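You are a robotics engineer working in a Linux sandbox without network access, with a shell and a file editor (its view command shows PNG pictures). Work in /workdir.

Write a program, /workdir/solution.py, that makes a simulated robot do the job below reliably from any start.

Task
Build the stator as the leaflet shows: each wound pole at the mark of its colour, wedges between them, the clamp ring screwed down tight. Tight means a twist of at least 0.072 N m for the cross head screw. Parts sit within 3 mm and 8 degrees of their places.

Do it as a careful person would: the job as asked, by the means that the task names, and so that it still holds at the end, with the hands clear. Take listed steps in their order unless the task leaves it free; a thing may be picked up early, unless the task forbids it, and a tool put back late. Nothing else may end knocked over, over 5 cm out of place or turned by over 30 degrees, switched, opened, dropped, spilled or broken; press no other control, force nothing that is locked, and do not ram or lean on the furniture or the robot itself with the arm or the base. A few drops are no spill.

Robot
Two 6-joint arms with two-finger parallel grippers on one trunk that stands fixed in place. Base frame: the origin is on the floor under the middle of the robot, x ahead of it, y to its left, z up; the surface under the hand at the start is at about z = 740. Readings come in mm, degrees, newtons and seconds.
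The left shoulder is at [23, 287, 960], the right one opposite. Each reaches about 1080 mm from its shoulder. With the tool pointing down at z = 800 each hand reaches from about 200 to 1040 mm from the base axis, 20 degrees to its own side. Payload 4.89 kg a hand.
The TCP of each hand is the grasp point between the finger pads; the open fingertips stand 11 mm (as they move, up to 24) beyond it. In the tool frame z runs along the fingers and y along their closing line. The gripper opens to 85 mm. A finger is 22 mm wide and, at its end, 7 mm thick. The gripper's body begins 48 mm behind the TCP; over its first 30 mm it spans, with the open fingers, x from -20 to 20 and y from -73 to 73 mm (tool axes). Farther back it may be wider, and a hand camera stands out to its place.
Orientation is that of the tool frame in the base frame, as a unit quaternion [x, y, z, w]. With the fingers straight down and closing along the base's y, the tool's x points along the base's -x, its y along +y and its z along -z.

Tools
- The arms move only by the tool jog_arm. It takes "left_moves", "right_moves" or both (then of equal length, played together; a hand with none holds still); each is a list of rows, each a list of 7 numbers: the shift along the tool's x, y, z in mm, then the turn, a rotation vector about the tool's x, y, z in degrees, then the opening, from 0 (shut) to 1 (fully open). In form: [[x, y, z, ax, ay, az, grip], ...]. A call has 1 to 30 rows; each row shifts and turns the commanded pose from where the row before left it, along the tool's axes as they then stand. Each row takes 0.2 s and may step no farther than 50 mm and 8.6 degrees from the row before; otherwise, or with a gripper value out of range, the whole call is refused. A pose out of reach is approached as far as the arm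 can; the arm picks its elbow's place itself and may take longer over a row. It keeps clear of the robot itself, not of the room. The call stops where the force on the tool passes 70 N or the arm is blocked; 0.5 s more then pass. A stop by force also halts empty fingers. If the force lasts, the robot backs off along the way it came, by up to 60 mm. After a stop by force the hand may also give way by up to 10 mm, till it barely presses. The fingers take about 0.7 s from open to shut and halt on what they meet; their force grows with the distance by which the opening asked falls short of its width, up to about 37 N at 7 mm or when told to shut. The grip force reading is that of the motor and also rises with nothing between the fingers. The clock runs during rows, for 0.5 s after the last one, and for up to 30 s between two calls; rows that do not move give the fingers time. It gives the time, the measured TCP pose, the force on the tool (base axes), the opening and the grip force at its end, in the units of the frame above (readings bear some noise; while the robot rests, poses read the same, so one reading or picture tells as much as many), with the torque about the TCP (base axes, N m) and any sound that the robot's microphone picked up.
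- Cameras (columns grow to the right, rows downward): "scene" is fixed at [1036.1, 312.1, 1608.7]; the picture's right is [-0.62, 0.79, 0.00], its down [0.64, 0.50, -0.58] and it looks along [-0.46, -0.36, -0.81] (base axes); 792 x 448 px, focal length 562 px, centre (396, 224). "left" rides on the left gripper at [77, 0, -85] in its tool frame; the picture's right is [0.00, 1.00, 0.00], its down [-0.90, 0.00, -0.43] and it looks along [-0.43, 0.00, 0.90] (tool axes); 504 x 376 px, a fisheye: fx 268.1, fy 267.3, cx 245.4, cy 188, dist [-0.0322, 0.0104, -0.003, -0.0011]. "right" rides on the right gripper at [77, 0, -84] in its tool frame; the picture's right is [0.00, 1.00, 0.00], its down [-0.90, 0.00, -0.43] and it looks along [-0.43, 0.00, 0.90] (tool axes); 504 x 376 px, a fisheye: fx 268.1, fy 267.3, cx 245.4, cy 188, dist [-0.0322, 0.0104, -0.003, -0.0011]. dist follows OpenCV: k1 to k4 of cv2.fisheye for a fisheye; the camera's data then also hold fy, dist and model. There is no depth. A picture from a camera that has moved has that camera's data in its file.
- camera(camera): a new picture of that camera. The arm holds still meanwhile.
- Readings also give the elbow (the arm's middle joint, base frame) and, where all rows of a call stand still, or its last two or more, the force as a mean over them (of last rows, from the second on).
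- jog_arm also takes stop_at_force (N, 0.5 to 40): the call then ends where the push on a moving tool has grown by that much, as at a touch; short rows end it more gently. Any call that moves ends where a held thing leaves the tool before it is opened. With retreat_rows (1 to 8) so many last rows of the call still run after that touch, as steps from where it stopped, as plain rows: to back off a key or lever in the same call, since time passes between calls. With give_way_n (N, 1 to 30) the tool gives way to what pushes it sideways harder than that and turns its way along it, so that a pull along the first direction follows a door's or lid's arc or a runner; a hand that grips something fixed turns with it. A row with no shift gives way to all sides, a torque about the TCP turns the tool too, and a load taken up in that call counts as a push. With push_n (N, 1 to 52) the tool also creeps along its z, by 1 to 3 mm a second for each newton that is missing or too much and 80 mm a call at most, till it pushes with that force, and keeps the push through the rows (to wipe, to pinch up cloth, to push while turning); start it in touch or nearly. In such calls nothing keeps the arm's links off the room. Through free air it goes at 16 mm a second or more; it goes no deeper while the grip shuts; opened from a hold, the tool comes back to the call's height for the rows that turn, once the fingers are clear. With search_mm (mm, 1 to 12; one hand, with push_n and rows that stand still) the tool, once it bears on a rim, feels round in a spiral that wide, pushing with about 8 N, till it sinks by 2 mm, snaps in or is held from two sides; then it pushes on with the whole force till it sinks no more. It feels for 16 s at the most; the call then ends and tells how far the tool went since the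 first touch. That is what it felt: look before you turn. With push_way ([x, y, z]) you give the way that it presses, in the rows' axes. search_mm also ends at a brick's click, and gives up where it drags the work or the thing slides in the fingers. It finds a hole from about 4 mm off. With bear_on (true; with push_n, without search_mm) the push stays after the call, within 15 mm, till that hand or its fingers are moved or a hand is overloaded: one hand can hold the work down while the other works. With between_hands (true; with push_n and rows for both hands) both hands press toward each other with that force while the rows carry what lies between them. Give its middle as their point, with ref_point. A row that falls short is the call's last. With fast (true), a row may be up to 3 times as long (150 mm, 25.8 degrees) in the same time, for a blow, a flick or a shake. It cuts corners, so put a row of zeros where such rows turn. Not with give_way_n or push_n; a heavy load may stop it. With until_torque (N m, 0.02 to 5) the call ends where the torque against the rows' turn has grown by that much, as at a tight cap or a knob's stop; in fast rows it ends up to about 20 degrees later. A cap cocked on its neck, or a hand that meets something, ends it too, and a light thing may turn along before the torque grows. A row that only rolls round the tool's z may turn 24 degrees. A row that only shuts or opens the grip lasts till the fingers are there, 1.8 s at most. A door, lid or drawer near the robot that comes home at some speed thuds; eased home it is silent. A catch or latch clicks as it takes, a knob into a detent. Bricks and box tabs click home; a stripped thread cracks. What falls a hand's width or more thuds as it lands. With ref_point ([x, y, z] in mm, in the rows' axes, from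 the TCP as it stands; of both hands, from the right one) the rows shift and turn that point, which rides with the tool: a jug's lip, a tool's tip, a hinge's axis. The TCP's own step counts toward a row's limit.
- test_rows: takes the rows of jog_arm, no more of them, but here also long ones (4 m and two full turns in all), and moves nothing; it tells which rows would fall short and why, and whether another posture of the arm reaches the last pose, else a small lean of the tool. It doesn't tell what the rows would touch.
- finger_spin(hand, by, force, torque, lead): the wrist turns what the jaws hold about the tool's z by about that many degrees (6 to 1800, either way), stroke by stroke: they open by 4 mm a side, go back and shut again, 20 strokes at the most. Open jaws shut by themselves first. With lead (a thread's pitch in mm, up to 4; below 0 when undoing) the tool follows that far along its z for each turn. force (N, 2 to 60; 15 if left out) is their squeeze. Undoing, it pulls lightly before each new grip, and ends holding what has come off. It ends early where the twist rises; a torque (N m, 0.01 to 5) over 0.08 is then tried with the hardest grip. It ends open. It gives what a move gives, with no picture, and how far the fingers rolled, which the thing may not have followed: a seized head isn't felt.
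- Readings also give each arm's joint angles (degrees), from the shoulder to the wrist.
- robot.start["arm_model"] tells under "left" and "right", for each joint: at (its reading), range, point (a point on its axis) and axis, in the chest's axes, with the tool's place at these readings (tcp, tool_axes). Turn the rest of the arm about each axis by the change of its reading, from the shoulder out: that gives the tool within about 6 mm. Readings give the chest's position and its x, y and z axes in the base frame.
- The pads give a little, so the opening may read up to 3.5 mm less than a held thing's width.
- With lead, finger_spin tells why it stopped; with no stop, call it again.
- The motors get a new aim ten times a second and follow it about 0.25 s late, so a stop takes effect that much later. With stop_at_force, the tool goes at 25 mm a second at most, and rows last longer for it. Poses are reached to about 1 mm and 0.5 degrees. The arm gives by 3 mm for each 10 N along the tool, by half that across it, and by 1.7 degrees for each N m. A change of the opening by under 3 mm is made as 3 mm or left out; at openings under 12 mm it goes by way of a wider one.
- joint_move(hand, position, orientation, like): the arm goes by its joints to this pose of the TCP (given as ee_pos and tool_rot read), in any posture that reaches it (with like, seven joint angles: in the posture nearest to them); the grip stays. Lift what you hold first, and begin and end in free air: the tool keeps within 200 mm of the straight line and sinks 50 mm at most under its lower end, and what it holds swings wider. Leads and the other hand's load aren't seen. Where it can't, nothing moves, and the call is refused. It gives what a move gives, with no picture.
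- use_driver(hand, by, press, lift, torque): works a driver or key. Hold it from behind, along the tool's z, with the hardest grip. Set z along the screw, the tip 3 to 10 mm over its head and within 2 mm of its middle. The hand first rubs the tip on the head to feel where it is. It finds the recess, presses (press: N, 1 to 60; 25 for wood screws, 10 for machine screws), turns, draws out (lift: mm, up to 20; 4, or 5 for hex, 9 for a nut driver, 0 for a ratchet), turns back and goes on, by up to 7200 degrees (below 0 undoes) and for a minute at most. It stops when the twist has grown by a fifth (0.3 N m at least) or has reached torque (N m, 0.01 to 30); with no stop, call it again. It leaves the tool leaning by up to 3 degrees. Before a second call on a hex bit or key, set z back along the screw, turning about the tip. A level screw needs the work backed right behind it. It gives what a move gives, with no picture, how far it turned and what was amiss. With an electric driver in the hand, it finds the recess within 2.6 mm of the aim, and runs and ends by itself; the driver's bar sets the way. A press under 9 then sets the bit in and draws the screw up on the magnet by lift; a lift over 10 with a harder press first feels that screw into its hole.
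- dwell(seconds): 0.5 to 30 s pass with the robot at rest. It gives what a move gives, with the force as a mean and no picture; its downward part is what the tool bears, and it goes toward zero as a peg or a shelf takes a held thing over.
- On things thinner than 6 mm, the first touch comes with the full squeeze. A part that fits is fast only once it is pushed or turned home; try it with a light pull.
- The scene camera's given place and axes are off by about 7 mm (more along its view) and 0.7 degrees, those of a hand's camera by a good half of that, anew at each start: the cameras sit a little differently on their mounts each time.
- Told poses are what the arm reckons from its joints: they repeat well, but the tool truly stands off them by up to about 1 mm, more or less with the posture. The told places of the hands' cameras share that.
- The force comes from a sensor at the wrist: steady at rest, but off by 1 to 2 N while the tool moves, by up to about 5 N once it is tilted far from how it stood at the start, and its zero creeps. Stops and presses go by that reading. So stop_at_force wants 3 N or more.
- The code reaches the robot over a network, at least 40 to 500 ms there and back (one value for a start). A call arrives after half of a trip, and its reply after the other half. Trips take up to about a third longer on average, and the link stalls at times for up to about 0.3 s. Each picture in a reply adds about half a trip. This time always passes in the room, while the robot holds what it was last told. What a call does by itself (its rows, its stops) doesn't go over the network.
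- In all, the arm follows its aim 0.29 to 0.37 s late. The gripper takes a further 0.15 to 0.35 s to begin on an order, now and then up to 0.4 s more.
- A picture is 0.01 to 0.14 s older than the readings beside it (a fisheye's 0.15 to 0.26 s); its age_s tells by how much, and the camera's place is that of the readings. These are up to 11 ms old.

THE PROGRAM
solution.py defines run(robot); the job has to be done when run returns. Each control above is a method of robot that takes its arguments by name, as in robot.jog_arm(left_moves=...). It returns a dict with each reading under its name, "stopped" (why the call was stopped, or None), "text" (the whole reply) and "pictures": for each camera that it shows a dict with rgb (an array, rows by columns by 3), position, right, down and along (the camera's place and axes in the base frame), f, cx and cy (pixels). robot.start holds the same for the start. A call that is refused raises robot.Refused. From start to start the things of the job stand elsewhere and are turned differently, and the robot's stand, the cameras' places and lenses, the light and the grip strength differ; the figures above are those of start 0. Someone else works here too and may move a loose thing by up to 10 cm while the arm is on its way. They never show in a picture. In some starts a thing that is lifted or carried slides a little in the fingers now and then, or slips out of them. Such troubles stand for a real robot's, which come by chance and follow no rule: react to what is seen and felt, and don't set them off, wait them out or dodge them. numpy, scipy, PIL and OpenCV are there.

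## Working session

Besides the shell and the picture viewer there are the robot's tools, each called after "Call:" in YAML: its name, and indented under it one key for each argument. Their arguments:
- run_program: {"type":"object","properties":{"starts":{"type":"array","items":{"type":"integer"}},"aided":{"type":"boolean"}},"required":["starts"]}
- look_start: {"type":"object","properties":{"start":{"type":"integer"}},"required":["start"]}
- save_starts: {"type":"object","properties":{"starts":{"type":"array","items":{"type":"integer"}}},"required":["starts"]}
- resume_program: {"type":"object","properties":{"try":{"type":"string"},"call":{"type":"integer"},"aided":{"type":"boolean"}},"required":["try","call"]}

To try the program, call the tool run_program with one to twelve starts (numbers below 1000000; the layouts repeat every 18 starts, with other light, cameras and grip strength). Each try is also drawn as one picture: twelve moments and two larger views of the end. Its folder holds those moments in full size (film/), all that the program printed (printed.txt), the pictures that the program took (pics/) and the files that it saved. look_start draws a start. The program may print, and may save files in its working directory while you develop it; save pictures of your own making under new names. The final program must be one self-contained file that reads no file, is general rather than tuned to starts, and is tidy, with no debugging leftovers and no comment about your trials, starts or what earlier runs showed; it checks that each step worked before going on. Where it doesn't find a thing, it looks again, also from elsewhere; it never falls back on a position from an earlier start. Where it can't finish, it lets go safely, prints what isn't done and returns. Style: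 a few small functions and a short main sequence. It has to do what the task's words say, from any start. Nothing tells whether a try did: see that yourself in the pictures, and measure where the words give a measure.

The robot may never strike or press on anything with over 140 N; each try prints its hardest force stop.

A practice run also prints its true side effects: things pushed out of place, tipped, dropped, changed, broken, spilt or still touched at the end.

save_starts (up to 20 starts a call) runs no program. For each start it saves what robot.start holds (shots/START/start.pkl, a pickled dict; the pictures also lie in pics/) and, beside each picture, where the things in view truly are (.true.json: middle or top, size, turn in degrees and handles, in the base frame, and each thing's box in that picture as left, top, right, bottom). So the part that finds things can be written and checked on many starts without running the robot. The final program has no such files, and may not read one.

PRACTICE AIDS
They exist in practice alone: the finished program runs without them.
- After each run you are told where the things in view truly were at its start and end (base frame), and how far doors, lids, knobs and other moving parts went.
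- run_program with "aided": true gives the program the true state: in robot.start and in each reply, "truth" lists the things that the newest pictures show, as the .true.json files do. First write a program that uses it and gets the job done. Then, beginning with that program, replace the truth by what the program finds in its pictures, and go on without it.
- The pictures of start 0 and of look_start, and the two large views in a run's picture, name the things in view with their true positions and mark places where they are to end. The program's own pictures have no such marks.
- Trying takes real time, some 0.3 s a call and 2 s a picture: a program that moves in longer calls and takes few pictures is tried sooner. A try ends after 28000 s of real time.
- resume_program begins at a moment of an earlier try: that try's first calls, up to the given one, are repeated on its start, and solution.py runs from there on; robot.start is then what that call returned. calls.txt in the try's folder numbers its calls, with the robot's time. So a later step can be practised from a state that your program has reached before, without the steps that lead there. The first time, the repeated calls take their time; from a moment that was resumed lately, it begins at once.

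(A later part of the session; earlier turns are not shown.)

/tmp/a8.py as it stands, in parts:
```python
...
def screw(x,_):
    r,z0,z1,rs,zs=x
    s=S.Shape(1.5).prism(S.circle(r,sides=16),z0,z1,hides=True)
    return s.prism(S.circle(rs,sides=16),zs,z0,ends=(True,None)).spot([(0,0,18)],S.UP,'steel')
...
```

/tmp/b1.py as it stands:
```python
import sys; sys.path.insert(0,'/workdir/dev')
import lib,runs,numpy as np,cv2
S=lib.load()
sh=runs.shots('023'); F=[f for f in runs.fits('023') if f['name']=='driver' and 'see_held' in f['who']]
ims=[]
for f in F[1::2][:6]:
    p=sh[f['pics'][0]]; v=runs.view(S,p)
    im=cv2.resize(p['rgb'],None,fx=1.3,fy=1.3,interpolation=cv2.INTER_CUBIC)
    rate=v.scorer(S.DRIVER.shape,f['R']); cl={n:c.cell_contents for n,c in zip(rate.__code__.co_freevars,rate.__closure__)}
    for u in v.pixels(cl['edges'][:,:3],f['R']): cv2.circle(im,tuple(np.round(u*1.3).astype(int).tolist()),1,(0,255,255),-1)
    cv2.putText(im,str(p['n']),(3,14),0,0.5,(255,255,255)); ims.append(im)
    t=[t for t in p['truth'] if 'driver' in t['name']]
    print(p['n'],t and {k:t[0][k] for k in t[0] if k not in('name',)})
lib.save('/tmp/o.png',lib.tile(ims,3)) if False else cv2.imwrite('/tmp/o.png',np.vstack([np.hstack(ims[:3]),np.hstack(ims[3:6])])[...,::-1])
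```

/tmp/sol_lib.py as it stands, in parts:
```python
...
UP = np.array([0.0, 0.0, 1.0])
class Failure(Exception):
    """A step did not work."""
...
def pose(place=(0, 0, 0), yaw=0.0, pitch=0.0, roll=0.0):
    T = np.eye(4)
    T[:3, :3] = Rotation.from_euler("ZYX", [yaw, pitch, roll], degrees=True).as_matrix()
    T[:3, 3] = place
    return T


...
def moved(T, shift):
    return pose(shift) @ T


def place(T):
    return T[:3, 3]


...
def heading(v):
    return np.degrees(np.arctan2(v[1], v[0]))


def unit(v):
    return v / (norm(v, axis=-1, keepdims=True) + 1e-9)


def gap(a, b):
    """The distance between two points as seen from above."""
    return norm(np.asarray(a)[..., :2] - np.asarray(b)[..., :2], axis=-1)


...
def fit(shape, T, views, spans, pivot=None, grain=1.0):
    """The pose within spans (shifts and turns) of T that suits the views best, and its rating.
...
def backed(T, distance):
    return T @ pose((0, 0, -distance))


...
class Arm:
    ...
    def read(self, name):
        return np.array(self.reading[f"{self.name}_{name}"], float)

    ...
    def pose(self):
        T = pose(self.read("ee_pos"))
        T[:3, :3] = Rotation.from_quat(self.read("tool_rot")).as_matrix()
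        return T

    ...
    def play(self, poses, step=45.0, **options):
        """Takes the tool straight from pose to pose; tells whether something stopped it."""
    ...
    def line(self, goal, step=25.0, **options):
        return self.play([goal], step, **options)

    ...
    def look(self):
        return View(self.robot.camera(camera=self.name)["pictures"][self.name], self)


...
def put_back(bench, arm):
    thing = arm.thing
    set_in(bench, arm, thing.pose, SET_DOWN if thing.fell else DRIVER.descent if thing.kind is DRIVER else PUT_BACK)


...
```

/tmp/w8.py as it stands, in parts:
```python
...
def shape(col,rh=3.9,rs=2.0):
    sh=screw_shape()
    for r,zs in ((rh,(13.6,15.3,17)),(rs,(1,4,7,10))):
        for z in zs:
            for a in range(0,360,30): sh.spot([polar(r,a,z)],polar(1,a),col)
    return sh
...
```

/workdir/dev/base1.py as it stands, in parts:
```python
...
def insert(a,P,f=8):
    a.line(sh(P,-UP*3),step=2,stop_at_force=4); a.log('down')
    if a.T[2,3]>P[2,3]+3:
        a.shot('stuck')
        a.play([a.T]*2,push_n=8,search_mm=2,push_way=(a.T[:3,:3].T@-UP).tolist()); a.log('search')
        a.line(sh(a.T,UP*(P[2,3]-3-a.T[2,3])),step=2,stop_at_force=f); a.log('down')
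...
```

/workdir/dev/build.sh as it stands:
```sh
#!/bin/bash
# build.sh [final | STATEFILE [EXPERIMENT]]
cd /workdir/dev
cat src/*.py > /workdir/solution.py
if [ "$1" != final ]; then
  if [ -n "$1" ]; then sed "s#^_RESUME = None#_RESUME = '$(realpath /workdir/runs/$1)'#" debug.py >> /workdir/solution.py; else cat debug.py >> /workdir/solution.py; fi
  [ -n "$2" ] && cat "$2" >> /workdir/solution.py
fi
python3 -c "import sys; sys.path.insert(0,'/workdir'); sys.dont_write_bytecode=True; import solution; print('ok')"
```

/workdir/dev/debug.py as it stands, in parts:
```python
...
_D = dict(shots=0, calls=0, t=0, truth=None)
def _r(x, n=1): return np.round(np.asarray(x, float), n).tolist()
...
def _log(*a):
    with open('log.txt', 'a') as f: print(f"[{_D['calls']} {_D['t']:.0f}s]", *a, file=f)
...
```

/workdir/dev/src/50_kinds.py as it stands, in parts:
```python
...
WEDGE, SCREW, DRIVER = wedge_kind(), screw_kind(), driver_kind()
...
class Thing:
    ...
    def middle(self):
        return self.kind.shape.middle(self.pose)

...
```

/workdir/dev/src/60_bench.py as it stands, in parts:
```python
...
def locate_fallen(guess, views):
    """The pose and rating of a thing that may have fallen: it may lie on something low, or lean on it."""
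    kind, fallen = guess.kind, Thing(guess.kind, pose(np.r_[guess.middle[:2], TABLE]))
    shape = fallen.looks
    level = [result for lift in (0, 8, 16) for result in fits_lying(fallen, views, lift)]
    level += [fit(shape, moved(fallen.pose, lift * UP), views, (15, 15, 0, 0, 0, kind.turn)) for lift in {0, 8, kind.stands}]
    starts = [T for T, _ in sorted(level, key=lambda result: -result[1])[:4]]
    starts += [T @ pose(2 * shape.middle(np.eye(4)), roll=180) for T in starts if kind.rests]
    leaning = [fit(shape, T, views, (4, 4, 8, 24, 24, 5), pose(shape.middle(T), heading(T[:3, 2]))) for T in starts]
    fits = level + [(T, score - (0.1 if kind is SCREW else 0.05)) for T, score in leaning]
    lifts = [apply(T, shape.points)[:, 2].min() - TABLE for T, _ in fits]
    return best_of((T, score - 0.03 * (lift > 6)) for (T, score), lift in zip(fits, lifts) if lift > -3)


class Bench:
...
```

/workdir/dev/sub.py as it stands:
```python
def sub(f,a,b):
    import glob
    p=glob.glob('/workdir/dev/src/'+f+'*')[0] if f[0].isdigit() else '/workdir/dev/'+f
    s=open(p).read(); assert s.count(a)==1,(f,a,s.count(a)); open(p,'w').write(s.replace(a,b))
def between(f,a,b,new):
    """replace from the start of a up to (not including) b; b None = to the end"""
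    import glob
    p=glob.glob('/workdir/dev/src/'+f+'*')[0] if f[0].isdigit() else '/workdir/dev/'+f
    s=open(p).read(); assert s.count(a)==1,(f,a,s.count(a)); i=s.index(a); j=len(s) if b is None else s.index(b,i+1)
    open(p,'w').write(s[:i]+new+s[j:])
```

```bash
cd /workdir; grep -E 'EXP|PLAN|FAILURE|FALLEN|SEAT|SLID|END' runs/047_start5009/log.txt | uniq | cut -c1-230 | head -120
```

```text
[211 0s] PLAN wedge [549.0, -44.0, 744.0] ('right', 0.0, [710.0, -159.0, 750.0], [25.0, 502.0, 811.0, -0.0, -0.0, -24.0])
[215 423s] PLAN wedge [549.0, -44.0, 744.0] ('right', 0.0, [710.0, -159.0, 750.0], [25.0, 502.0, 811.0, -0.0, -0.0, -26.0])
[224 435s] EXP drop wedge [567.0, -52.0, 744.0] ([530.0, -17.0, 761.0], -109.0, 90)
[224 435s] FAILURE dropped on purpose
[250 485s] FALLEN wedge pics [36, 37, 38] guess [529.0, -9.0, 745.0] 0.70 [529.7, -15.9, 761.3] head 161.0 tilt 90.0 | true slot wedg d[0.3, -1.0, -0.4] yaw -109.0 tilt 90 z [749.0, 774.0] 26s
[250 485s] PLAN wedge [501.0, -44.0, 744.0] ('right', 0.0, [672.0, -137.0, 750.0], [27.0, 463.0, 811.0, 0.0, 0.0, 151.0])
[254 519s] PLAN wedge [500.0, -44.0, 744.0] ('right', 0.0, [672.0, -137.0, 750.0], [27.0, 463.0, 811.0, 0.0, 0.0, 151.0])
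[272 548s] SEAT wedge ([0.1, 0.4, -0.5], 0, [750.0, 805.0])
[272 548s] PLAN wedge [552.0, 5.0, 744.0] ('right', 0.0, [672.0, -93.0, 750.0], [29.0, 536.0, 811.0, 0.0, 0.0, 149.0])
[276 553s] PLAN wedge [550.0, 6.0, 744.0] ('right', 0.0, [672.0, -93.0, 750.0], [29.0, 535.0, 811.0, 0.0, 0.0, 151.0])
[286 566s] EXP drop wedge [557.0, 0.0, 744.0] ([531.0, 10.0, 761.0], 62.0, 90)
[286 566s] FAILURE dropped on purpose
[312 621s] FALLEN wedge pics [49, 50, 51] guess [532.0, -22.0, 750.0] 0.73 [530.0, -16.5, 761.3] head 163.0 tilt 90.0 | true slot wedg d[0.1, -0.4, -0.4] yaw -108.0 tilt 90 z [749.0, 774.0] 26s
[323 669s] FALLEN wedge pics [52, 53, 54] guess [485.0, 8.0, 750.0] 0.75 [484.0, 11.9, 761.3] head 164.0 tilt 90.0 | true slot wedg d[-1.0, 1.2, -0.4] yaw -106.0 tilt 90 z [749.0, 774.0] 25s
[331 710s] FALLEN wedge pics [55, 56, 57] guess [527.0, 5.0, 745.0] 0.79 [531.9, 9.3, 761.3] head 152.0 tilt 90.0 | true slot wedg d[-1.0, 0.6, -0.4] yaw 62.0 tilt 90 z [749.0, 774.0] 27s
[331 710s] PLAN wedge [451.0, -45.0, 744.0] ('left', 0.0, [710.0, -159.0, 750.0], [-37.0, 493.0, 811.0, -0.0, 0.0, 38.0])
[335 745s] PLAN wedge [451.0, -45.0, 744.0] ('left', 0.0, [710.0, -159.0, 750.0], [-37.0, 493.0, 811.0, -0.0, 0.0, 38.0])
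[351 772s] SEAT wedge ([-0.0, 0.4, -0.5], 0, [750.0, 805.0])
[351 772s] PLAN wedge [450.0, 5.0, 744.0] ('left', 0.0, [748.0, -137.0, 750.0], [-33.0, 454.0, 811.0, -0.0, 0.0, 30.0])
[355 776s] PLAN wedge [450.0, 5.0, 744.0] ('left', 0.0, [748.0, -137.0, 750.0], [-33.0, 454.0, 811.0, -0.0, 0.0, 33.0])
[368 792s] EXP drop wedge [573.0, -52.0, 744.0] ([530.0, -17.0, 761.0], -108.0, 90)
[368 792s] FAILURE dropped on purpose
[392 837s] FALLEN wedge pics [68, 69, 70] guess [561.0, -126.0, 747.0] 0.77 [559.7, -124.6, 747.0] head 102.0 tilt 90.0 | true slot wedg d[0.3, -0.4, 0.1] yaw -137.0 tilt 90 z [740.0, 754.0] 24s
[403 882s] FALLEN wedge pics [71, 72, 73] guess [484.0, 11.0, 750.0] 0.82 [483.7, 11.8, 761.3] head 164.0 tilt 90.0 | true slot wedg d[-0.7, 1.2, -0.4] yaw -106.0 tilt 90 z [749.0, 774.0] 29s
[414 931s] FALLEN wedge pics [74, 75, 76] guess [532.0, -19.0, 750.0] 0.74 [529.7, -16.5, 761.3] head 162.0 tilt 90.0 | true slot wedg d[0.4, -0.4, -0.4] yaw -108.0 tilt 90 z [749.0, 774.0] 28s
[425 979s] FALLEN wedge pics [77, 78, 79] guess [501.0, 6.0, 772.0] 0.80 [483.8, 11.8, 761.3] head 165.0 tilt 90.0 | true slot wedg d[-0.8, 1.3, -0.4] yaw -106.0 tilt 90 z [749.0, 774.0] 17s
[433 1012s] FALLEN wedge pics [80, 81, 82] guess [531.0, 11.0, 750.0] 0.78 [531.9, 9.6, 761.3] head 152.0 tilt 90.0 | true slot wedg d[-0.9, 0.3, -0.4] yaw 62.0 tilt 90 z [749.0, 774.0] 25s
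[433 1012s] PLAN wedge [565.0, -152.0, 747.0] ('right', 190, [638.0, -289.0, 750.0], [20.0, 315.0, 771.0, -45.0, -6.0, -6.0])
[439 1054s] PLAN wedge [562.0, -152.0, 747.0] ('right', 190, [638.0, -289.0, 750.0], [20.0, 310.0, 771.0, -45.0, -5.0, -5.0])
[448 1069s] FAILURE the fingers did not get round the wedge
[474 1119s] FALLEN wedge pics [90, 91, 92] guess [567.0, -121.0, 747.0] 0.78 [565.6, -120.0, 747.0] head 102.0 tilt 90.0 | true slot wedg d[0.4, 0.0, 0.1] yaw 102.0 tilt 90 z [740.0, 754.0] 23s
[483 1158s] FALLEN wedge pics [93, 94, 95] guess [529.0, -9.0, 745.0] 0.76 [530.4, 10.9, 761.3] head 152.0 tilt 90.0 | true slot wedg d[0.5, -1.0, -0.4] yaw 62.0 tilt 90 z [749.0, 774.0] 28s
[494 1208s] FALLEN wedge pics [96, 97, 98] guess [485.0, 3.0, 745.0] 0.80 [483.8, 12.0, 761.3] head 164.0 tilt 90.0 | true slot wedg d[-0.8, 1.1, -0.4] yaw -106.0 tilt 90 z [749.0, 774.0] 29s
[503 1254s] FALLEN wedge pics [99, 100, 101] guess [534.0, 9.0, 750.0] 0.79 [531.7, 9.2, 761.3] head 152.0 tilt 90.0 | true slot wedg d[-0.8, 0.7, -0.4] yaw 62.0 tilt 90 z [749.0, 774.0] 26s
[514 1299s] FALLEN wedge pics [102, 103, 104] guess [566.0, -139.0, 772.0] 0.76 [565.9, -120.0, 747.0] head 102.0 tilt 90.0 | true slot wedg d[0.1, 0.0, 0.1] yaw 102.0 tilt 90 z [740.0, 754.0] 16s
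[525 1336s] FALLEN wedge pics [105, 106, 107] guess [518.0, 19.0, 772.0] 0.79 [531.8, 9.5, 761.3] head 152.0 tilt 90.0 | true slot wedg d[-0.8, 0.4, -0.4] yaw 62.0 tilt 90 z [749.0, 774.0] 18s
[525 1336s] PLAN wedge [571.0, -147.0, 747.0] ('right', 155, [638.0, -289.0, 750.0], [20.0, 323.0, 764.0, -45.0, -6.0, -6.0])
[531 1373s] PLAN wedge [569.0, -147.0, 747.0] ('right', 155, [638.0, -289.0, 750.0], [21.0, 322.0, 764.0, -45.0, -6.0, -6.0])
[558 1418s] FALLEN wedge pics [110, 111, 112] guess [610.0, -289.0, 750.0] 0.70 [610.1, -287.4, 745.3] head -180.0 tilt 90.0 | true slot wedg d[0.9, -0.5, -0.4] yaw -90.0 tilt 90 z [733.0, 758.0] 22s
[558 1418s] PLAN wedge [638.0, -287.0, 745.0] ('right', 105, [420.0, -116.0, 740.0], [-1.0, 287.0, 767.0, -45.0, 1.0, 1.0])
[562 1448s] PLAN wedge [637.0, -288.0, 745.0] ('right', 105, [420.0, -116.0, 740.0], [-0.0, 287.0, 767.0, -45.0, -0.0, -0.0])
[585 1483s] FALLEN wedge pics [115, 116, 117] guess [420.0, -116.0, 768.0] 0.70 [417.1, -114.1, 767.5] head 0.0 tilt 0.0 | true slot wedg d[1.0, 0.1, -0.5] yaw -171.0 tilt 0 z [740.0, 795.0] 18s
[585 1483s] PLAN wedge [417.0, -114.0, 740.0] ('right', 0.0, [672.0, -93.0, 750.0], [24.0, 351.0, 807.0, -0.0, 0.0, 76.0])
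[589 1506s] PLAN wedge [418.0, -114.0, 740.0] ('right', 0.0, [672.0, -93.0, 750.0], [24.0, 351.0, 807.0, -0.0, 0.0, 74.0])
[606 1533s] SEAT wedge ([1.1, 0.4, -0.5], 0, [750.0, 805.0])
[606 1533s] PLAN wedge [555.0, -2.0, 761.0] ('right', 90, [448.0, -116.0, 745.0], [27.0, 468.0, 780.0, -12.0, 8.0, 33.0])
[610 1540s] PLAN wedge [554.0, -3.0, 761.0] ('right', 90, [448.0, -116.0, 745.0], [27.0, 468.0, 780.0, -13.0, 8.0, 33.0])
[634 1580s] FALLEN wedge pics [122, 123, 124] guess [420.0, -116.0, 745.0] 0.84 [420.3, -114.9, 745.3] head 180.0 tilt 90.0 | true slot wedg d[0.7, -0.2, -0.4] yaw 90.0 tilt 90 z [733.0, 758.0] 29s
[634 1580s] PLAN wedge [448.0, -115.0, 745.0] ('right', 105, [420.0, -116.0, 740.0], [39.0, 246.0, 767.0, -38.0, -26.0, 150.0])
[638 1614s] PLAN wedge [448.0, -115.0, 745.0] ('right', 105, [420.0, -116.0, 740.0], [39.0, 246.0, 767.0, -38.0, -26.0, 150.0])
[661 1652s] FALLEN wedge pics [127, 128, 129] guess [420.0, -116.0, 768.0] 0.70 [422.3, -118.3, 767.5] head 0.0 tilt 0.0 | true slot wedg d[0.6, 0.3, -0.5] yaw -9.0 tilt 0 z [740.0, 795.0] 19s
[661 1652s] PLAN wedge [422.0, -118.0, 740.0] ('right', 0.0, [748.0, -137.0, 750.0], [23.0, 352.0, 807.0, -0.0, 0.0, 58.0])
[665 1676s] PLAN wedge [423.0, -118.0, 740.0] ('right', 0.0, [748.0, -137.0, 750.0], [23.0, 353.0, 807.0, -0.0, 0.0, 59.0])
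[681 1704s] SEAT wedge ([-0.1, 1.4, -0.5], 0, [750.0, 805.0])
[681 1704s] PLAN wedge [510.0, 5.0, 761.0] ('right', 105, [420.0, -116.0, 740.0], [49.0, 429.0, 783.0, -23.0, -40.0, 124.0])
[685 1710s] PLAN wedge [509.0, 6.0, 761.0] ('right', 105, [420.0, -116.0, 740.0], [49.0, 430.0, 783.0, -23.0, -40.0, 123.0])
[708 1748s] FALLEN wedge pics [134, 135, 136] guess [420.0, -116.0, 768.0] 0.72 [417.5, -116.0, 767.5] head 0.0 tilt 0.0 | true slot wedg d[0.6, 0.0, -0.5] yaw -171.0 tilt 0 z [740.0, 795.0] 19s
[708 1748s] PLAN wedge [418.0, -116.0, 740.0] ('right', 0.0, [710.0, -71.0, 750.0], [24.0, 350.0, 807.0, -0.0, 0.0, 76.0])
[712 1772s] PLAN wedge [418.0, -116.0, 740.0] ('right', 0.0, [710.0, -71.0, 750.0], [24.0, 350.0, 807.0, -0.0, 0.0, 74.0])
[731 1804s] SEAT wedge ([0.0, 1.4, -0.5], 0, [750.0, 805.0])
[731 1804s] FAILURE a wedge was not found
[756 1854s] FALLEN wedge pics [145, 146, 147] guess [531.0, -23.0, 750.0] 0.74 [529.7, -17.8, 761.3] head 166.0 tilt 90.0 | true slot wedg d[0.3, -0.1, -0.4] yaw -104.0 tilt 90 z [749.0, 774.0] 27s
[756 1854s] PLAN wedge [556.0, -25.0, 761.0] ('right', 105, [420.0, -116.0, 740.0], [43.0, 425.0, 783.0, -28.0, -37.0, 132.0])
[760 1889s] PLAN wedge [556.0, -24.0, 761.0] ('right', 105, [420.0, -116.0, 740.0], [43.0, 424.0, 783.0, -29.0, -36.0, 133.0])
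[785 1930s] FALLEN wedge pics [150, 151, 152] guess [420.0, -116.0, 768.0] 0.71 [418.1, -115.8, 767.5] head 0.0 tilt 0.0 | true slot wedg d[-0.0, -0.2, -0.5] yaw -170.0 tilt 0 z [740.0, 795.0] 20s
[785 1930s] PLAN wedge [418.0, -116.0, 740.0] ('right', 0.0, [748.0, -93.0, 750.0], [24.0, 351.0, 807.0, -0.0, 0.0, 76.0])
[789 1954s] PLAN wedge [418.0, -116.0, 740.0] ('right', 0.0, [748.0, -93.0, 750.0], [24.0, 351.0, 807.0, -0.0, 0.0, 75.0])
[812 1993s] SEAT wedge ([-0.1, 0.4, -0.5], 0, [750.0, 805.0])
[812 1993s] PLAN clamp ring [493.0, -205.0, 740.0] ('right', 10.0, [710.0, -115.0, 788.0], [11.0, 293.0, 769.0, -7.0, 7.0, -132.0])
[816 1998s] PLAN clamp ring [492.0, -203.0, 740.0] ('right', 10.0, [710.0, -115.0, 788.0], [11.0, 293.0, 769.0, -7.0, 7.0, -132.0])
[832 2022s] SEAT clamp ring ([8.0, 4.4, 0.0], 0, [788.0, 798.0])
[832 2022s] PLAN screw [484.0, 75.0, 744.0] ('right', 0.0, [710.0, -191.0, 785.0], [38.0, 538.0, 782.0, -0.0, -0.0, -68.0])
[836 2027s] PLAN screw [484.0, 75.0, 744.0] ('right', 0.0, [710.0, -191.0, 785.0], [38.0, 538.0, 782.0, -0.0, -0.0, -68.0])
[846 2040s] EXP drop screw [525.0, 41.0, 744.0] ([520.0, 75.0, 753.0], 180.0, 0)
[846 2040s] FAILURE dropped on purpose
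[872 2089s] FALLEN screw pics [166, 167, 168] guess [510.0, 53.0, 749.0] 0.41 [509.6, 53.2, 749.0] head 0.0 tilt 0.0  3s
[872 2089s] PLAN screw [558.0, 74.0, 744.0] ('left', 0.0, [644.0, -77.0, 785.0], [-22.0, 491.0, 782.0, -0.0, 0.0, 82.0])
[876 2098s] PLAN screw [557.0, 74.0, 744.0] ('left', 0.0, [644.0, -77.0, 785.0], [-22.0, 491.0, 782.0, -0.0, 0.0, 82.0])
[894 2123s] SEAT screw ([-0.2, 0.4, 0.0], 0, [785.0, 803.0])
[894 2123s] PLAN screw [521.0, 74.0, 744.0] ('left', 0.0, [776.0, -77.0, 785.0], [-23.0, 460.0, 782.0, -0.0, 0.0, 83.0])
[898 2128s] PLAN screw [521.0, 75.0, 744.0] ('left', 0.0, [776.0, -77.0, 785.0], [-23.0, 460.0, 782.0, -0.0, 0.0, 83.0])
[907 2140s] EXP drop screw [539.0, 57.0, 744.0] ([531.0, 64.0, 759.0], 179.0, 0)
[907 2140s] FAILURE dropped on purpose
[932 2183s] FALLEN screw pics [179, 180, 181] guess [509.0, 53.0, 749.0] 0.39 [509.3, 52.9, 749.0] head 0.0 tilt 0.0  3s
[941 2203s] FALLEN screw pics [182, 183, 184] guess [496.0, 3.0, 753.0] 0.11 [502.1, -3.7, 743.8] head -160.0 tilt 80.0  3s
[952 2225s] FALLEN screw pics [185, 186, 187] guess [555.0, -49.0, 753.0] 0.11 [548.5, -57.7, 743.8] head -177.0 tilt 80.0  3s
[963 2250s] FALLEN screw pics [188, 189, 190] guess [550.0, 1.0, 753.0] 0.11 [549.9, 6.5, 749.0] head 0.0 tilt 0.0  3s
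[972 2270s] FALLEN screw pics [191, 192, 193] guess [447.0, 3.0, 753.0] 0.13 [432.5, 5.4, 749.0] head 0.0 tilt 0.0  3s
[981 2289s] FALLEN screw pics [194, 195, 196] guess [531.0, 67.0, 753.0] 0.35 [531.0, 61.9, 758.4] head 61.0 tilt 15.0 | true cross hea d[0.0, 2.1, 0.5] yaw 179.0 tilt 0 z [750.0, 768.0] 3s
[981 2289s] PLAN screw [509.0, 53.0, 740.0] ('left', 0.0, [776.0, -77.0, 785.0], [-26.0, 465.0, 778.0, -0.0, 0.0, 56.0])
[985 2298s] PLAN screw [510.0, 54.0, 740.0] ('left', 0.0, [776.0, -77.0, 785.0], [-26.0, 465.0, 778.0, -0.0, 0.0, 56.0])
[1001 2323s] SEAT screw False
[1001 2323s] PLAN screw [530.0, 60.0, 750.0] ('left', 0.0, [710.0, -191.0, 785.0], [-17.0, 471.0, 787.0, 3.0, -14.0, 44.0])
[1005 2328s] PLAN screw [530.0, 60.0, 750.0] ('left', 0.0, [710.0, -191.0, 785.0], [-17.0, 471.0, 787.0, 3.0, -14.0, 44.0])
[1064 2403s] SEAT screw ([-2.1, 0.4, 0.0], 16, [783.0, 804.0])
[1066 2410s] END 310 MB
```

```bash
cd /workdir; cat > /tmp/w/ed6.py <<'E'
import sys; sys.path.insert(0,'/workdir/dev')
from sub import *
sub('60','''    leaning = [fit(shape, T, views, (4, 4, 8, 24, 24, 5), pose(shape.middle(T), heading(T[:3, 2]))) for T in starts]
    fits = level + [(T, score - (0.1 if kind is SCREW else 0.05)) for T, score in leaning]
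''','''    fits = level
    for start, (lean, doubt) in product(starts, ((0, 0.02), (24, 0.1 if kind is SCREW else 0.06))):
        T, score = fit(shape, start, views, (4, 4, 8, lean, lean, 5), pose(shape.middle(start), heading(start[:3, 2])))
        fits.append((T, score - doubt))
''')
E
python3 /tmp/w/ed6.py; dev/build.sh; cat /tmp/w/b1.py; cd /tmp/w; time OMP_NUM_THREADS=1 python3 b1.py 047_start5009 2>&1 | cut -c1-200 | tail -40
```

```text
ok
# benchmark of locate_fallen on recorded examinations
from h import *
import re,sol_lib
seen=set()
for run in sys.argv[1:]:
    b=bench_of(run); SH=runs.shots(run)
    for l in open(runs.rundir(run)+'/log.txt'):
        m=re.search(r'FALLEN (.*) pics (\[.*?\]) guess (\[.*?\]) ([\d.]+) (\[.*?\])',l)
        if not m or float(m[4])<0.3: continue
        kind=next(k for k in (*PARTS,DRIVER) if k.name==m[1]); ns=eval(m[2]); g=np.array(eval(m[3])); key=(run,m[1],tuple((np.array(eval(m[5]))[:2]//25).tolist()))
        if key in seen: continue
        seen.add(key); V=bviews(S,b,[SH[n] for n in ns])
        tr=[t for n in ns for t in SH[n]['truth'] or [] if kind.name.split()[-1] in t['name'] and gap(t['centre'],g)<30]
        got={}
        def best_of(r,f=S.best_of):
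            if sys._getframe(1).f_code.co_name=='locate_fallen': got.update(sys._getframe(1).f_locals)
            return f(r)
        keep=sol_lib.best_of; sol_lib.best_of=best_of
        t0=time.time(); T,s=locate_fallen(Thing(kind,pose(np.r_[g[:2],TABLE])),V); sol_lib.best_of=keep
        L=keep(got['level']); F=keep(got['leaning']); t=min(tr,key=lambda t:gap(t['centre'],boxmid(kind.shape,T)),default=None)
        d=lambda T:f"{(boxmid(kind.shape,T)-(t['centre'] if t else 0)).round(0).astype(int).tolist()} t{tiltof(T):.0f} u{T[2,:2].round(1).tolist()}"
        print(run[-4:],ns[0],kind.name,t and (t['centre'],t['tilt']),f'| L {L[1]:.2f}',d(L[0]),f'| F {F[1]:.2f}',d(F[0]),'->','L' if T is L[0] else 'F' if T is F[0] else d(T),f'{time.time()-t0:.0f}s',flush=True)
Traceback (most recent call last):
  File "/tmp/w/b1.py", line 20, in <module>
    L=keep(got['level']); F=keep(got['leaning']); t=min(tr,key=lambda t:gap(t['centre'],boxmid(kind.shape,T)),default=None)
                                 ~~~^^^^^^^^^^^
KeyError: 'leaning'
real	0m34.840s
user	0m33.385s
sys	0m0.169s
```

```bash
cd /tmp/w; python3 - <<'E'
s=open('b1.py').read()
s=s.replace("L=keep(got['level']); F=keep(got['leaning']);","A=got['fits']; k=len(got['starts'])*2; L=keep(A[:-k]); Z=keep(A[-k::2]); F=keep(A[-k+1::2]);")
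s=s.replace("f'| F {F[1]:.2f}',d(F[0]),'->','L' if T is L[0] else","f'| Z {Z[1]:.2f}',d(Z[0]),f'| F {F[1]:.2f}',d(F[0]),'->','L' if T is L[0] else 'Z' if T is Z[0] else")
s=s.replace("' u{T[2,:2].round(1).tolist()}\"","\"").replace(" u{T[2,:2].round(1).tolist()}","")
open('b1.py','w').write(s)
E
(OMP_NUM_THREADS=1 timeout 560 python3 b1.py 047_start5009 044_start4037 > b1a.txt 2>&1 &  OMP_NUM_THREADS=1 timeout 560 python3 b1.py 044_start4034 044_start4043 > b1b.txt 2>&1; wait); cut -c1-200 b1a.txt b1b.txt
```

```text
5009 36 wedge ([530.0, -17.0, 761.0], 90) | L 0.73 [0, 1, 0] t90 | Z 0.73 [0, 1, -1] t90 | F 0.71 [0, 1, -2] t91 -> Z 34s
5009 52 wedge ([483.0, 13.0, 761.0], 90) | L 0.78 [1, -1, 0] t90 | Z 0.79 [1, -1, -1] t90 | F 0.75 [1, -1, -1] t89 -> Z 32s
5009 55 wedge ([531.0, 10.0, 761.0], 90) | L 0.82 [1, -1, 0] t90 | Z 0.82 [1, -1, -1] t90 | F 0.78 [1, -1, -1] t90 -> Z 33s
5009 68 wedge ([560.0, -125.0, 747.0], 90) | L 0.77 [0, 0, 0] t90 | Z 0.76 [0, 1, -1] t90 | F 0.72 [0, 0, -1] t91 -> L 30s
5009 110 wedge ([611.0, -288.0, 745.0], 90) | L 0.70 [-1, 0, 0] t90 | Z 0.68 [-1, 0, 1] t90 | F 0.64 [-1, 0, 1] t92 -> L 26s
5009 115 wedge ([418.0, -114.0, 767.0], 0) | L 0.70 [-1, 0, 0] t0 | Z 0.71 [-1, 0, -1] t0 | F 0.68 [-1, 0, -1] t1 -> Z 20s
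5009 166 screw ([520.0, 75.0, 753.0], 0) | L 0.41 [-10, -22, -4] t0 | Z 0.40 [-10, -22, -4] t0 | F 0.35 [-10, -23, -4] t5 -> L 3s
5009 194 screw ([531.0, 64.0, 759.0], 0) | L 0.37 [1, -2, -2] t0 | Z 0.39 [1, -2, 0] t0 | F 0.37 [0, -2, 0] t10 -> Z 3s
4037 42 red pole ([768.0, 26.0, 756.0], 90) | L 0.60 [-1, 1, 0] t90 | Z 0.59 [-1, 1, 0] t90 | F 0.55 [-1, 1, 0] t92 -> L 55s
4037 81 blue pole ([424.0, -114.0, 768.0], 0) | L 0.53 [0, 0, 2] t0 | Z 0.51 [0, 0, 2] t0 | F 0.48 [0, 0, 3] t2 -> L 42s
4037 86 blue pole ([978.0, 20.0, 768.0], 0) | L 0.54 [0, 1, 2] t0 | Z 0.52 [0, 2, 2] t0 | F 0.49 [0, 2, 2] t0 -> L 43s
4037 121 wedge ([541.0, 105.0, 753.0], 74) | L 0.63 [0, 1, 2] t90 | Z 0.62 [0, 1, 0] t90 | F 0.69 [0, 2, 0] t73 -> F 26s
4037 131 wedge ([606.0, -66.0, 751.0], 80) | L 0.60 [-1, -3, 2] t90 | Z 0.60 [-2, -3, -1] t90 | F 0.66 [1, 0, 0] t82 -> F 27s
4037 156 wedge ([419.0, -118.0, 745.0], 90) | L 0.82 [1, 0, 0] t90 | Z 0.81 [1, 0, 1] t90 | F 0.77 [1, 0, 1] t91 -> L 27s
4037 203 wedge ([517.0, 32.0, 759.0], 120) | L 0.51 [1, 0, -9] t90 | Z 0.51 [1, -1, -15] t90 | F 0.57 [0, 1, 0] t120 -> F 15s
4037 292 clamp ring ([501.0, -206.0, 745.0], 0) | L 0.82 [0, 0, 0] t0 | Z 0.83 [0, 0, 1] t0 | F 0.79 [0, 0, 1] t0 -> Z 74s
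4037 305 screw None | L 0.44 [584, -11, 744] t80 | Z 0.44 [579, -9, 743] t0 | F 0.41 [579, -8, 741] t10 -> L 2s
4037 333 screw ([555.0, 75.0, 753.0], 0) | L 0.52 [0, 2, 0] t0 | Z 0.52 [0, 2, 2] t0 | F 0.46 [0, 1, 2] t8 -> L 2s
4034 20 disc ([986.0, 60.0, 749.0], 0) | L 0.85 [0, -1, 0] t0 | Z 0.85 [0, -1, 1] t0 | F 0.81 [0, -1, 1] t1 -> Z 9s
4034 35 red pole ([723.0, -34.0, 756.0], 90) | L 0.72 [-2, 1, 0] t90 | Z 0.70 [-2, 1, 0] t90 | F 0.66 [-2, 1, 0] t93 -> L 75s
4034 52 yellow pole ([723.0, 17.0, 756.0], 90) | L 0.68 [0, 0, 0] t90 | Z 0.66 [0, 0, -1] t90 | F 0.65 [1, 1, -2] t89 -> L 69s
4034 57 yellow pole ([673.0, -139.0, 768.0], 0) | L 0.58 [-1, 0, 1] t0 | Z 0.57 [-1, 0, 1] t0 | F 0.52 [-1, 0, 1] t0 -> L 51s
4034 74 blue pole ([707.0, 142.0, 768.0], 0) | L 0.50 [-1, -1, 2] t0 | Z 0.48 [-1, -1, 2] t0 | F 0.44 [-1, -1, 2] t0 -> L 47s
4034 109 wedge ([787.0, -282.0, 761.0], 90) | L 0.81 [-1, 0, 0] t90 | Z 0.79 [-1, 0, 0] t90 | F 0.75 [-1, 0, 0] t90 -> L 29s
4034 114 wedge ([661.0, 115.0, 767.0], 0) | L 0.72 [-1, -1, 0] t0 | Z 0.71 [0, -1, 0] t0 | F 0.66 [-1, -1, 0] t0 -> L 19s
4034 119 wedge ([743.0, -169.0, 747.0], 90) | L 0.77 [-1, 0, 0] t90 | Z 0.75 [-1, 0, 0] t90 | F 0.71 [-1, 0, 0] t89 -> L 29s
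4034 163 wedge ([702.0, -221.0, 751.0], 90) | L 0.72 [-6, -1, -1] t90 | Z 0.70 [-6, -1, -2] t90 | F 0.69 [-2, 0, -2] t89 -> L 28s
4034 166 wedge ([855.0, -272.0, 745.0], 90) | L 0.71 [-1, 0, 0] t90 | Z 0.69 [-1, 0, 1] t90 | F 0.66 [-1, 0, 0] t89 -> L 30s
4034 174 wedge ([677.0, 94.0, 745.0], 90) | L 0.75 [-1, -1, 0] t90 | Z 0.74 [-1, -1, -1] t90 | F 0.71 [-1, -2, -1] t90 -> L 18s
4034 317 screw None | L 0.39 [748, -255, 749] t0 | Z 0.43 [748, -253, 744] t180 | F 0.38 [748, -256, 745] t2 -> [748, -255, 747] t0 2s
4043 20 disc ([985.0, 194.0, 749.0], 0) | L 0.86 [-1, 3, 0] t0 | Z 0.85 [-1, 3, 0] t0 | F 0.81 [-1, 3, 0] t1 -> L 8s
4043 51 yellow pole ([770.0, 125.0, 756.0], 90) | L 0.72 [-1, 2, 0] t90 | Z 0.71 [-1, 2, 1] t90 | F 0.69 [-1, 2, 2] t90 -> L 66s
4043 79 blue pole ([879.0, 407.0, 756.0], 90) | L 0.47 [0, 4, 0] t90 | Z 0.46 [0, 4, 1] t90 | F 0.46 [0, 4, 3] t86 -> L 60s
```

```bash
cd /workdir; cat > /tmp/w/exp5.py <<'E'
_rng = np.random.default_rng(SEED)
_left = [3]
def drive_screw(bench, arm, screw):
    if not _left[0]: raise SystemExit_()
    _left[0] -= 1
    thing = arm.thing; here = place(thing.pose); way = unit((screw.head - here) * (1, 1, 0))
    d = (gap(here, screw.head) - 60) * _rng.uniform(0.05, 0.8); v = _rng.uniform(3, 15)
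    arm.line(moved(arm.pose, way * max(d - 2.5 * v, 0) + _rng.uniform(0, 20) * UP))
    arm.thing = None; arm.opening = arm.width + 20
    arm.line(moved(arm.pose, 3.9 * v * way), v)
    arm.play([arm.pose] * 8); arm.line(backed(arm.pose, 40)); arm.look()
    t = [t for t in _D['truth'] if 'driver' in t['name']]
    _log('EXP drop driver', _r(here + way * d, 0), [(t['centre'], t['yaw'], t['tilt']) for t in t])
    raise Failure('dropped on purpose')
class SystemExit_(Exception): pass
_tighten3 = tighten_screws
def tighten_screws(bench):
    try: _tighten3(bench)
    except SystemExit_:
        for arm in bench.arms:
            if arm.thing: put_back(bench, arm)
        raise Failure('experiment over')
E
sed 's/SEED/1/' /tmp/w/exp5.py > /tmp/w/exp5b.py; dev/build.sh 045_start5009/state423.pkl /tmp/w/exp5b.py
```

```text
ok
```

Call:
resume_program:
  try: "045_start5009"
  call: 423
  aided: true

```text
start 5009: the program ran to its end; ended at 1882 s after 432 calls; force stops 0; side effects: none; picture: runs/048_start5009/film.png
truly, at the start (base frame, mm): insulating disc middle [881.0, -196.0, 749.0], turned -129.0 degrees; red wound pole middle [840.0, -71.0, 768.0], turned -74.0 degrees; yellow wound pole middle [918.0, -78.0, 768.0], turned -109.0 degrees; blue wound pole middle [1020.0, -71.0, 768.0], turned -93.0 degrees; red wound pole middle [790.0, 53.0, 768.0], turned -5.0 degrees; yellow wound pole middle [905.0, 65.0, 768.0], turned -83.0 degrees; blue wound pole middle [981.0, 22.0, 768.0], turned -100.0 degrees; slot wedge middle [550.0, 5.0, 771.0], turned -90.0 degrees; slot wedge middle [500.0, 5.0, 771.0], turned -90.0 degrees; slot wedge middle [450.0, 5.0, 771.0], turned -90.0 degrees; slot wedge middle [550.0, -45.0, 771.0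], turned -90.0 degrees; slot wedge middle [500.0, -45.0, 771.0], turned -90.0 degrees; slot wedge middle [450.0, -45.0, 771.0], turned -90.0 degrees; clamp ring middle [501.0, -207.0, 745.0], turned -120.0 degrees; cross head screw middle [520.0, 75.0, 753.0], turned 180.0 degrees; cross head screw middle [484.0, 75.0, 753.0], turned 180.0 degrees
truly, at the end (base frame, mm): insulating disc middle [710.0, -115.0, 757.0], turned -130.0 degrees; red wound pole middle [668.0, -115.0, 778.0], turned 179.0 degrees; yellow wound pole middle [731.0, -78.0, 778.0], turned 60.0 degrees; blue wound pole middle [689.0, -79.0, 778.0], turned 120.0 degrees; red wound pole middle [752.0, -115.0, 778.0], turned -2.0 degrees; yellow wound pole middle [689.0, -152.0, 778.0], turned -120.0 degrees; blue wound pole middle [732.0, -152.0, 778.0], turned -60.0 degrees; slot wedge middle [672.0, -137.0, 777.0], turned -150.0 degrees; slot wedge middle [748.0, -92.0, 777.0], turned 30.0 degrees; slot wedge middle [672.0, -93.0, 777.0], turned 151.0 degrees; slot wedge middle [711.0, -159.0, 777.0], turned -89.0 degrees; slot wedge middle [710.0, -71.0, 777.0], turned 90.0 degrees; slot wedge middle [748.0, -137.0, 777.0], turned -28.0 degrees; clamp ring middle [710.0, -124.0, 793.0], turned -180.0 degrees
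Looking again: dropped on purpose.
Looking again: dropped on purpose.
Looking again: no hand can take the driver where it is needed.
Looking again: no hand can take the driver where it is needed.
Looking again: no hand can take the driver where it is needed.
Looking again: no hand can take the driver where it is needed.
Looking again: no hand can take the driver where it is needed.
Looking again: no hand can take the driver where it is needed.
Looking again: dropped on purpose.
Stopped, as experiment over. Not done: screw (3 to tighten).
```

```bash
cd /workdir; grep -E 'EXP|PLAN|FAILURE|FALLEN|SEAT|SLID|END|TIP|approach' runs/048_start5009/log.txt | uniq | cut -c1-230 | head -80
```

```text
[427 751s] FIT use_driver/approach driver pic [48] 0.28->0.48 d [-4.0, 5.7, 0.0, 0.0, 0.0, 0.0] at [999.1, -177.0, 746.0] 0 | true cross scr d[-4.1, -0.0, -0.5] yaw 161.0 tilt 87 z [745.0, 951.0]
[434 761s] TIP [116.2, 3.8, 135.5] axis [1.2, -0.8] pad [-0.4, -0.5, 174.0]
[439 768s] EXP drop driver [926.0, -142.0, 746.0] [([893.0, -71.0, 752.0], -65.0, 101)]
[439 768s] FAILURE dropped on purpose
[464 812s] FALLEN driver pics [58, 59, 60] guess [898.0, -71.0, 756.0] 0.62 [895.4, -67.1, 756.2] head 119.0 tilt 90.0  724s
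[468 846s] FIT pick_up_driver/approach driver pic [61] 0.59->0.61 d [-1.4, -0.5, 0.0, -0.0, -0.0, -0.4] at [942.9, -157.7, 756.2] 118 
[478 862s] TIP [146.6, -0.1, 37.4] axis [-5.0, 38.5] pad [-9.6, -3.3, 149.6]
[493 887s] FALLEN driver pics [63, 64, 65] guess [459.0, -261.0, 756.0] 0.65 [458.4, -263.7, 756.2] head 61.0 tilt 90.0  513s
[497 923s] FIT pick_up_driver/approach driver pic [66] 0.42->0.51 d [2.1, -0.5, 0.0, 0.0, 0.0, 0.9] at [410.9, -354.0, 756.2] 62 | true cross scr d[-4.0, 0.5, -4.2] yaw -122.0 tilt 101 z [726.0, 779.0]
[504 936s] TIP [108.9, -0.2, 145.3] axis [-0.4, -4.7] pad [-0.8, -1.0, 176.8]
[518 957s] FIT use_driver/approach driver pic [68] 0.31->0.56 d [5.2, 2.7, 0.0, 0.0, 0.0, 0.0] at [1003.6, -171.1, 746.0] 30 | true cross scr d[-3.6, 2.1, -0.5] yaw 153.0 tilt 87 z [745.0, 952.0]
[524 966s] TIP [120.8, -0.9, 131.2] axis [0.0, 2.1] pad [-3.0, 1.0, 174.0]
[529 973s] EXP drop driver [871.0, -118.0, 746.0] [([887.0, -28.0, 755.0], -101.0, 0)]
[529 973s] FAILURE dropped on purpose
[554 1024s] FALLEN driver pics [78, 79, 80] guess [887.0, -28.0, 756.0] 0.60 [886.5, -26.0, 751.9] head 78.0 tilt 87.0  790s
[554 1024s] FAILURE no hand can take the driver where it is needed
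[579 1107s] FALLEN driver pics [87, 88, 89] guess [887.0, -27.0, 756.0] 0.59 [886.5, -25.5, 751.8] head 78.0 tilt 87.0  462s
[579 1107s] FAILURE no hand can take the driver where it is needed
[604 1188s] FALLEN driver pics [96, 97, 98] guess [887.0, -27.0, 756.0] 0.60 [886.4, -25.8, 751.1] head 78.0 tilt 87.0  459s
[604 1188s] FAILURE no hand can take the driver where it is needed
[629 1271s] FALLEN driver pics [105, 106, 107] guess [888.0, -26.0, 756.0] 0.60 [886.5, -25.7, 751.8] head 78.0 tilt 87.0  486s
[629 1271s] FAILURE no hand can take the driver where it is needed
[654 1350s] FALLEN driver pics [114, 115, 116] guess [887.0, -27.0, 756.0] 0.59 [886.7, -25.7, 752.3] head 78.0 tilt 88.0  436s
[654 1350s] FAILURE no hand can take the driver where it is needed
[679 1426s] FALLEN driver pics [123, 124, 125] guess [888.0, -27.0, 756.0] 0.60 [886.3, -25.6, 752.0] head 78.0 tilt 87.0  648s
[679 1426s] FAILURE no hand can take the driver where it is needed
[704 1506s] FALLEN driver pics [132, 133, 134] guess [888.0, -28.0, 756.0] 0.60 [886.4, -26.1, 751.6] head 78.0 tilt 87.0  467s
[708 1542s] FIT pick_up_driver/approach driver pic [135] 0.53->0.61 d [0.5, -0.7, 0.0, 0.0, -0.0, 0.1] at [866.3, -127.1, 745.9] 7 | true cross scr d[0.3, -1.2, 3.4] yaw -101.0 tilt 0 z [740.0, 771.0]
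[716 1556s] TIP [148.3, -0.0, 19.4] axis [0.3, 45.2] pad [-8.8, 0.1, 148.7]
[732 1582s] FALLEN driver pics [137, 138, 139] guess [459.0, -261.0, 756.0] 0.61 [456.7, -260.7, 751.9] head 60.0 tilt 88.0  688s
[736 1618s] FIT pick_up_driver/approach driver pic [140] 0.46->0.52 d [2.1, -0.8, 0.0, -0.0, -0.0, 0.6] at [407.8, -350.3, 747.6] -23 | true cross scr d[-1.0, -1.0, 3.1] yaw -120.0 tilt 0 z [740.0, 771.0]
[744 1632s] TIP [115.3, -0.9, 139.8] axis [-0.1, -1.3] pad [-2.9, -1.2, 176.6]
[753 1647s] FIT use_driver/approach driver pic [142] 0.38->0.52 d [4.0, 2.2, 0.0, 0.0, 0.0, 0.0] at [1002.2, -171.2, 746.0] 0 | true cross scr d[-4.2, -2.8, -0.5] yaw -152.0 tilt 85 z [745.0, 952.0]
[759 1655s] TIP [120.6, -1.8, 131.8] axis [-0.9, 1.6] pad [-2.5, -0.9, 174.3]
[764 1662s] EXP drop driver [886.0, -125.0, 746.0] [([841.0, -219.0, 755.0], 85.0, 22)]
[764 1662s] FAILURE dropped on purpose
[789 1712s] FALLEN driver pics [152, 153, 154] guess [840.0, -220.0, 756.0] 0.58 [839.7, -220.4, 753.8] head -94.0 tilt 90.0 | true cross scr d[1.3, 1.4, 1.2] yaw 85.0 tilt 22 z [734.0, 776.0] 438s
[793 1747s] FIT pick_up_driver/approach driver pic [155] 0.59->0.60 d [-0.3, 0.2, 0.0, 0.0, 0.0, 0.2] at [845.7, -117.9, 753.8] -93 | true cross scr d[1.2, 1.2, 1.2] yaw 85.0 tilt 22 z [734.0, 776.0]
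[800 1763s] TIP [-122.6, 0.5, -74.1] axis [179.0, 1.8] pad [-6.0, -0.1, 146.3]
[817 1787s] FALLEN driver pics [157, 158, 159] guess [459.0, -261.0, 756.0] 0.64 [456.2, -259.7, 753.8] head 59.0 tilt 90.0  501s
[821 1823s] FIT pick_up_driver/approach driver pic [160] 0.41->0.47 d [3.4, -1.1, 0.0, -0.0, -0.0, 1.6] at [406.7, -348.6, 753.8] 61 | true cross scr d[-2.0, -1.7, 1.2] yaw -122.0 tilt 22 z [734.0, 776.0]
[829 1838s] TIP [111.4, -2.9, 145.1] axis [-1.2, -3.6] pad [-2.0, -0.7, 178.2]
[838 1852s] FIT use_driver/approach driver pic [162] 0.42->0.56 d [0.8, 1.5, 0.0, 0.0, 0.0, 0.0] at [998.8, -172.3, 746.0] 30 | true cross scr d[-4.8, -1.7, -0.5] yaw -167.0 tilt 87 z [746.0, 951.0]
[844 1861s] TIP [116.2, 0.1, 134.9] axis [-0.0, -0.3] pad [-2.0, 0.8, 173.5]
[846 1863s] TIP [116.0, 0.1, 134.4] axis [-0.3, -0.3] pad [-2.0, -0.2, 173.0]
[854 1878s] FAILURE experiment over
[855 1882s] END 295 MB
```

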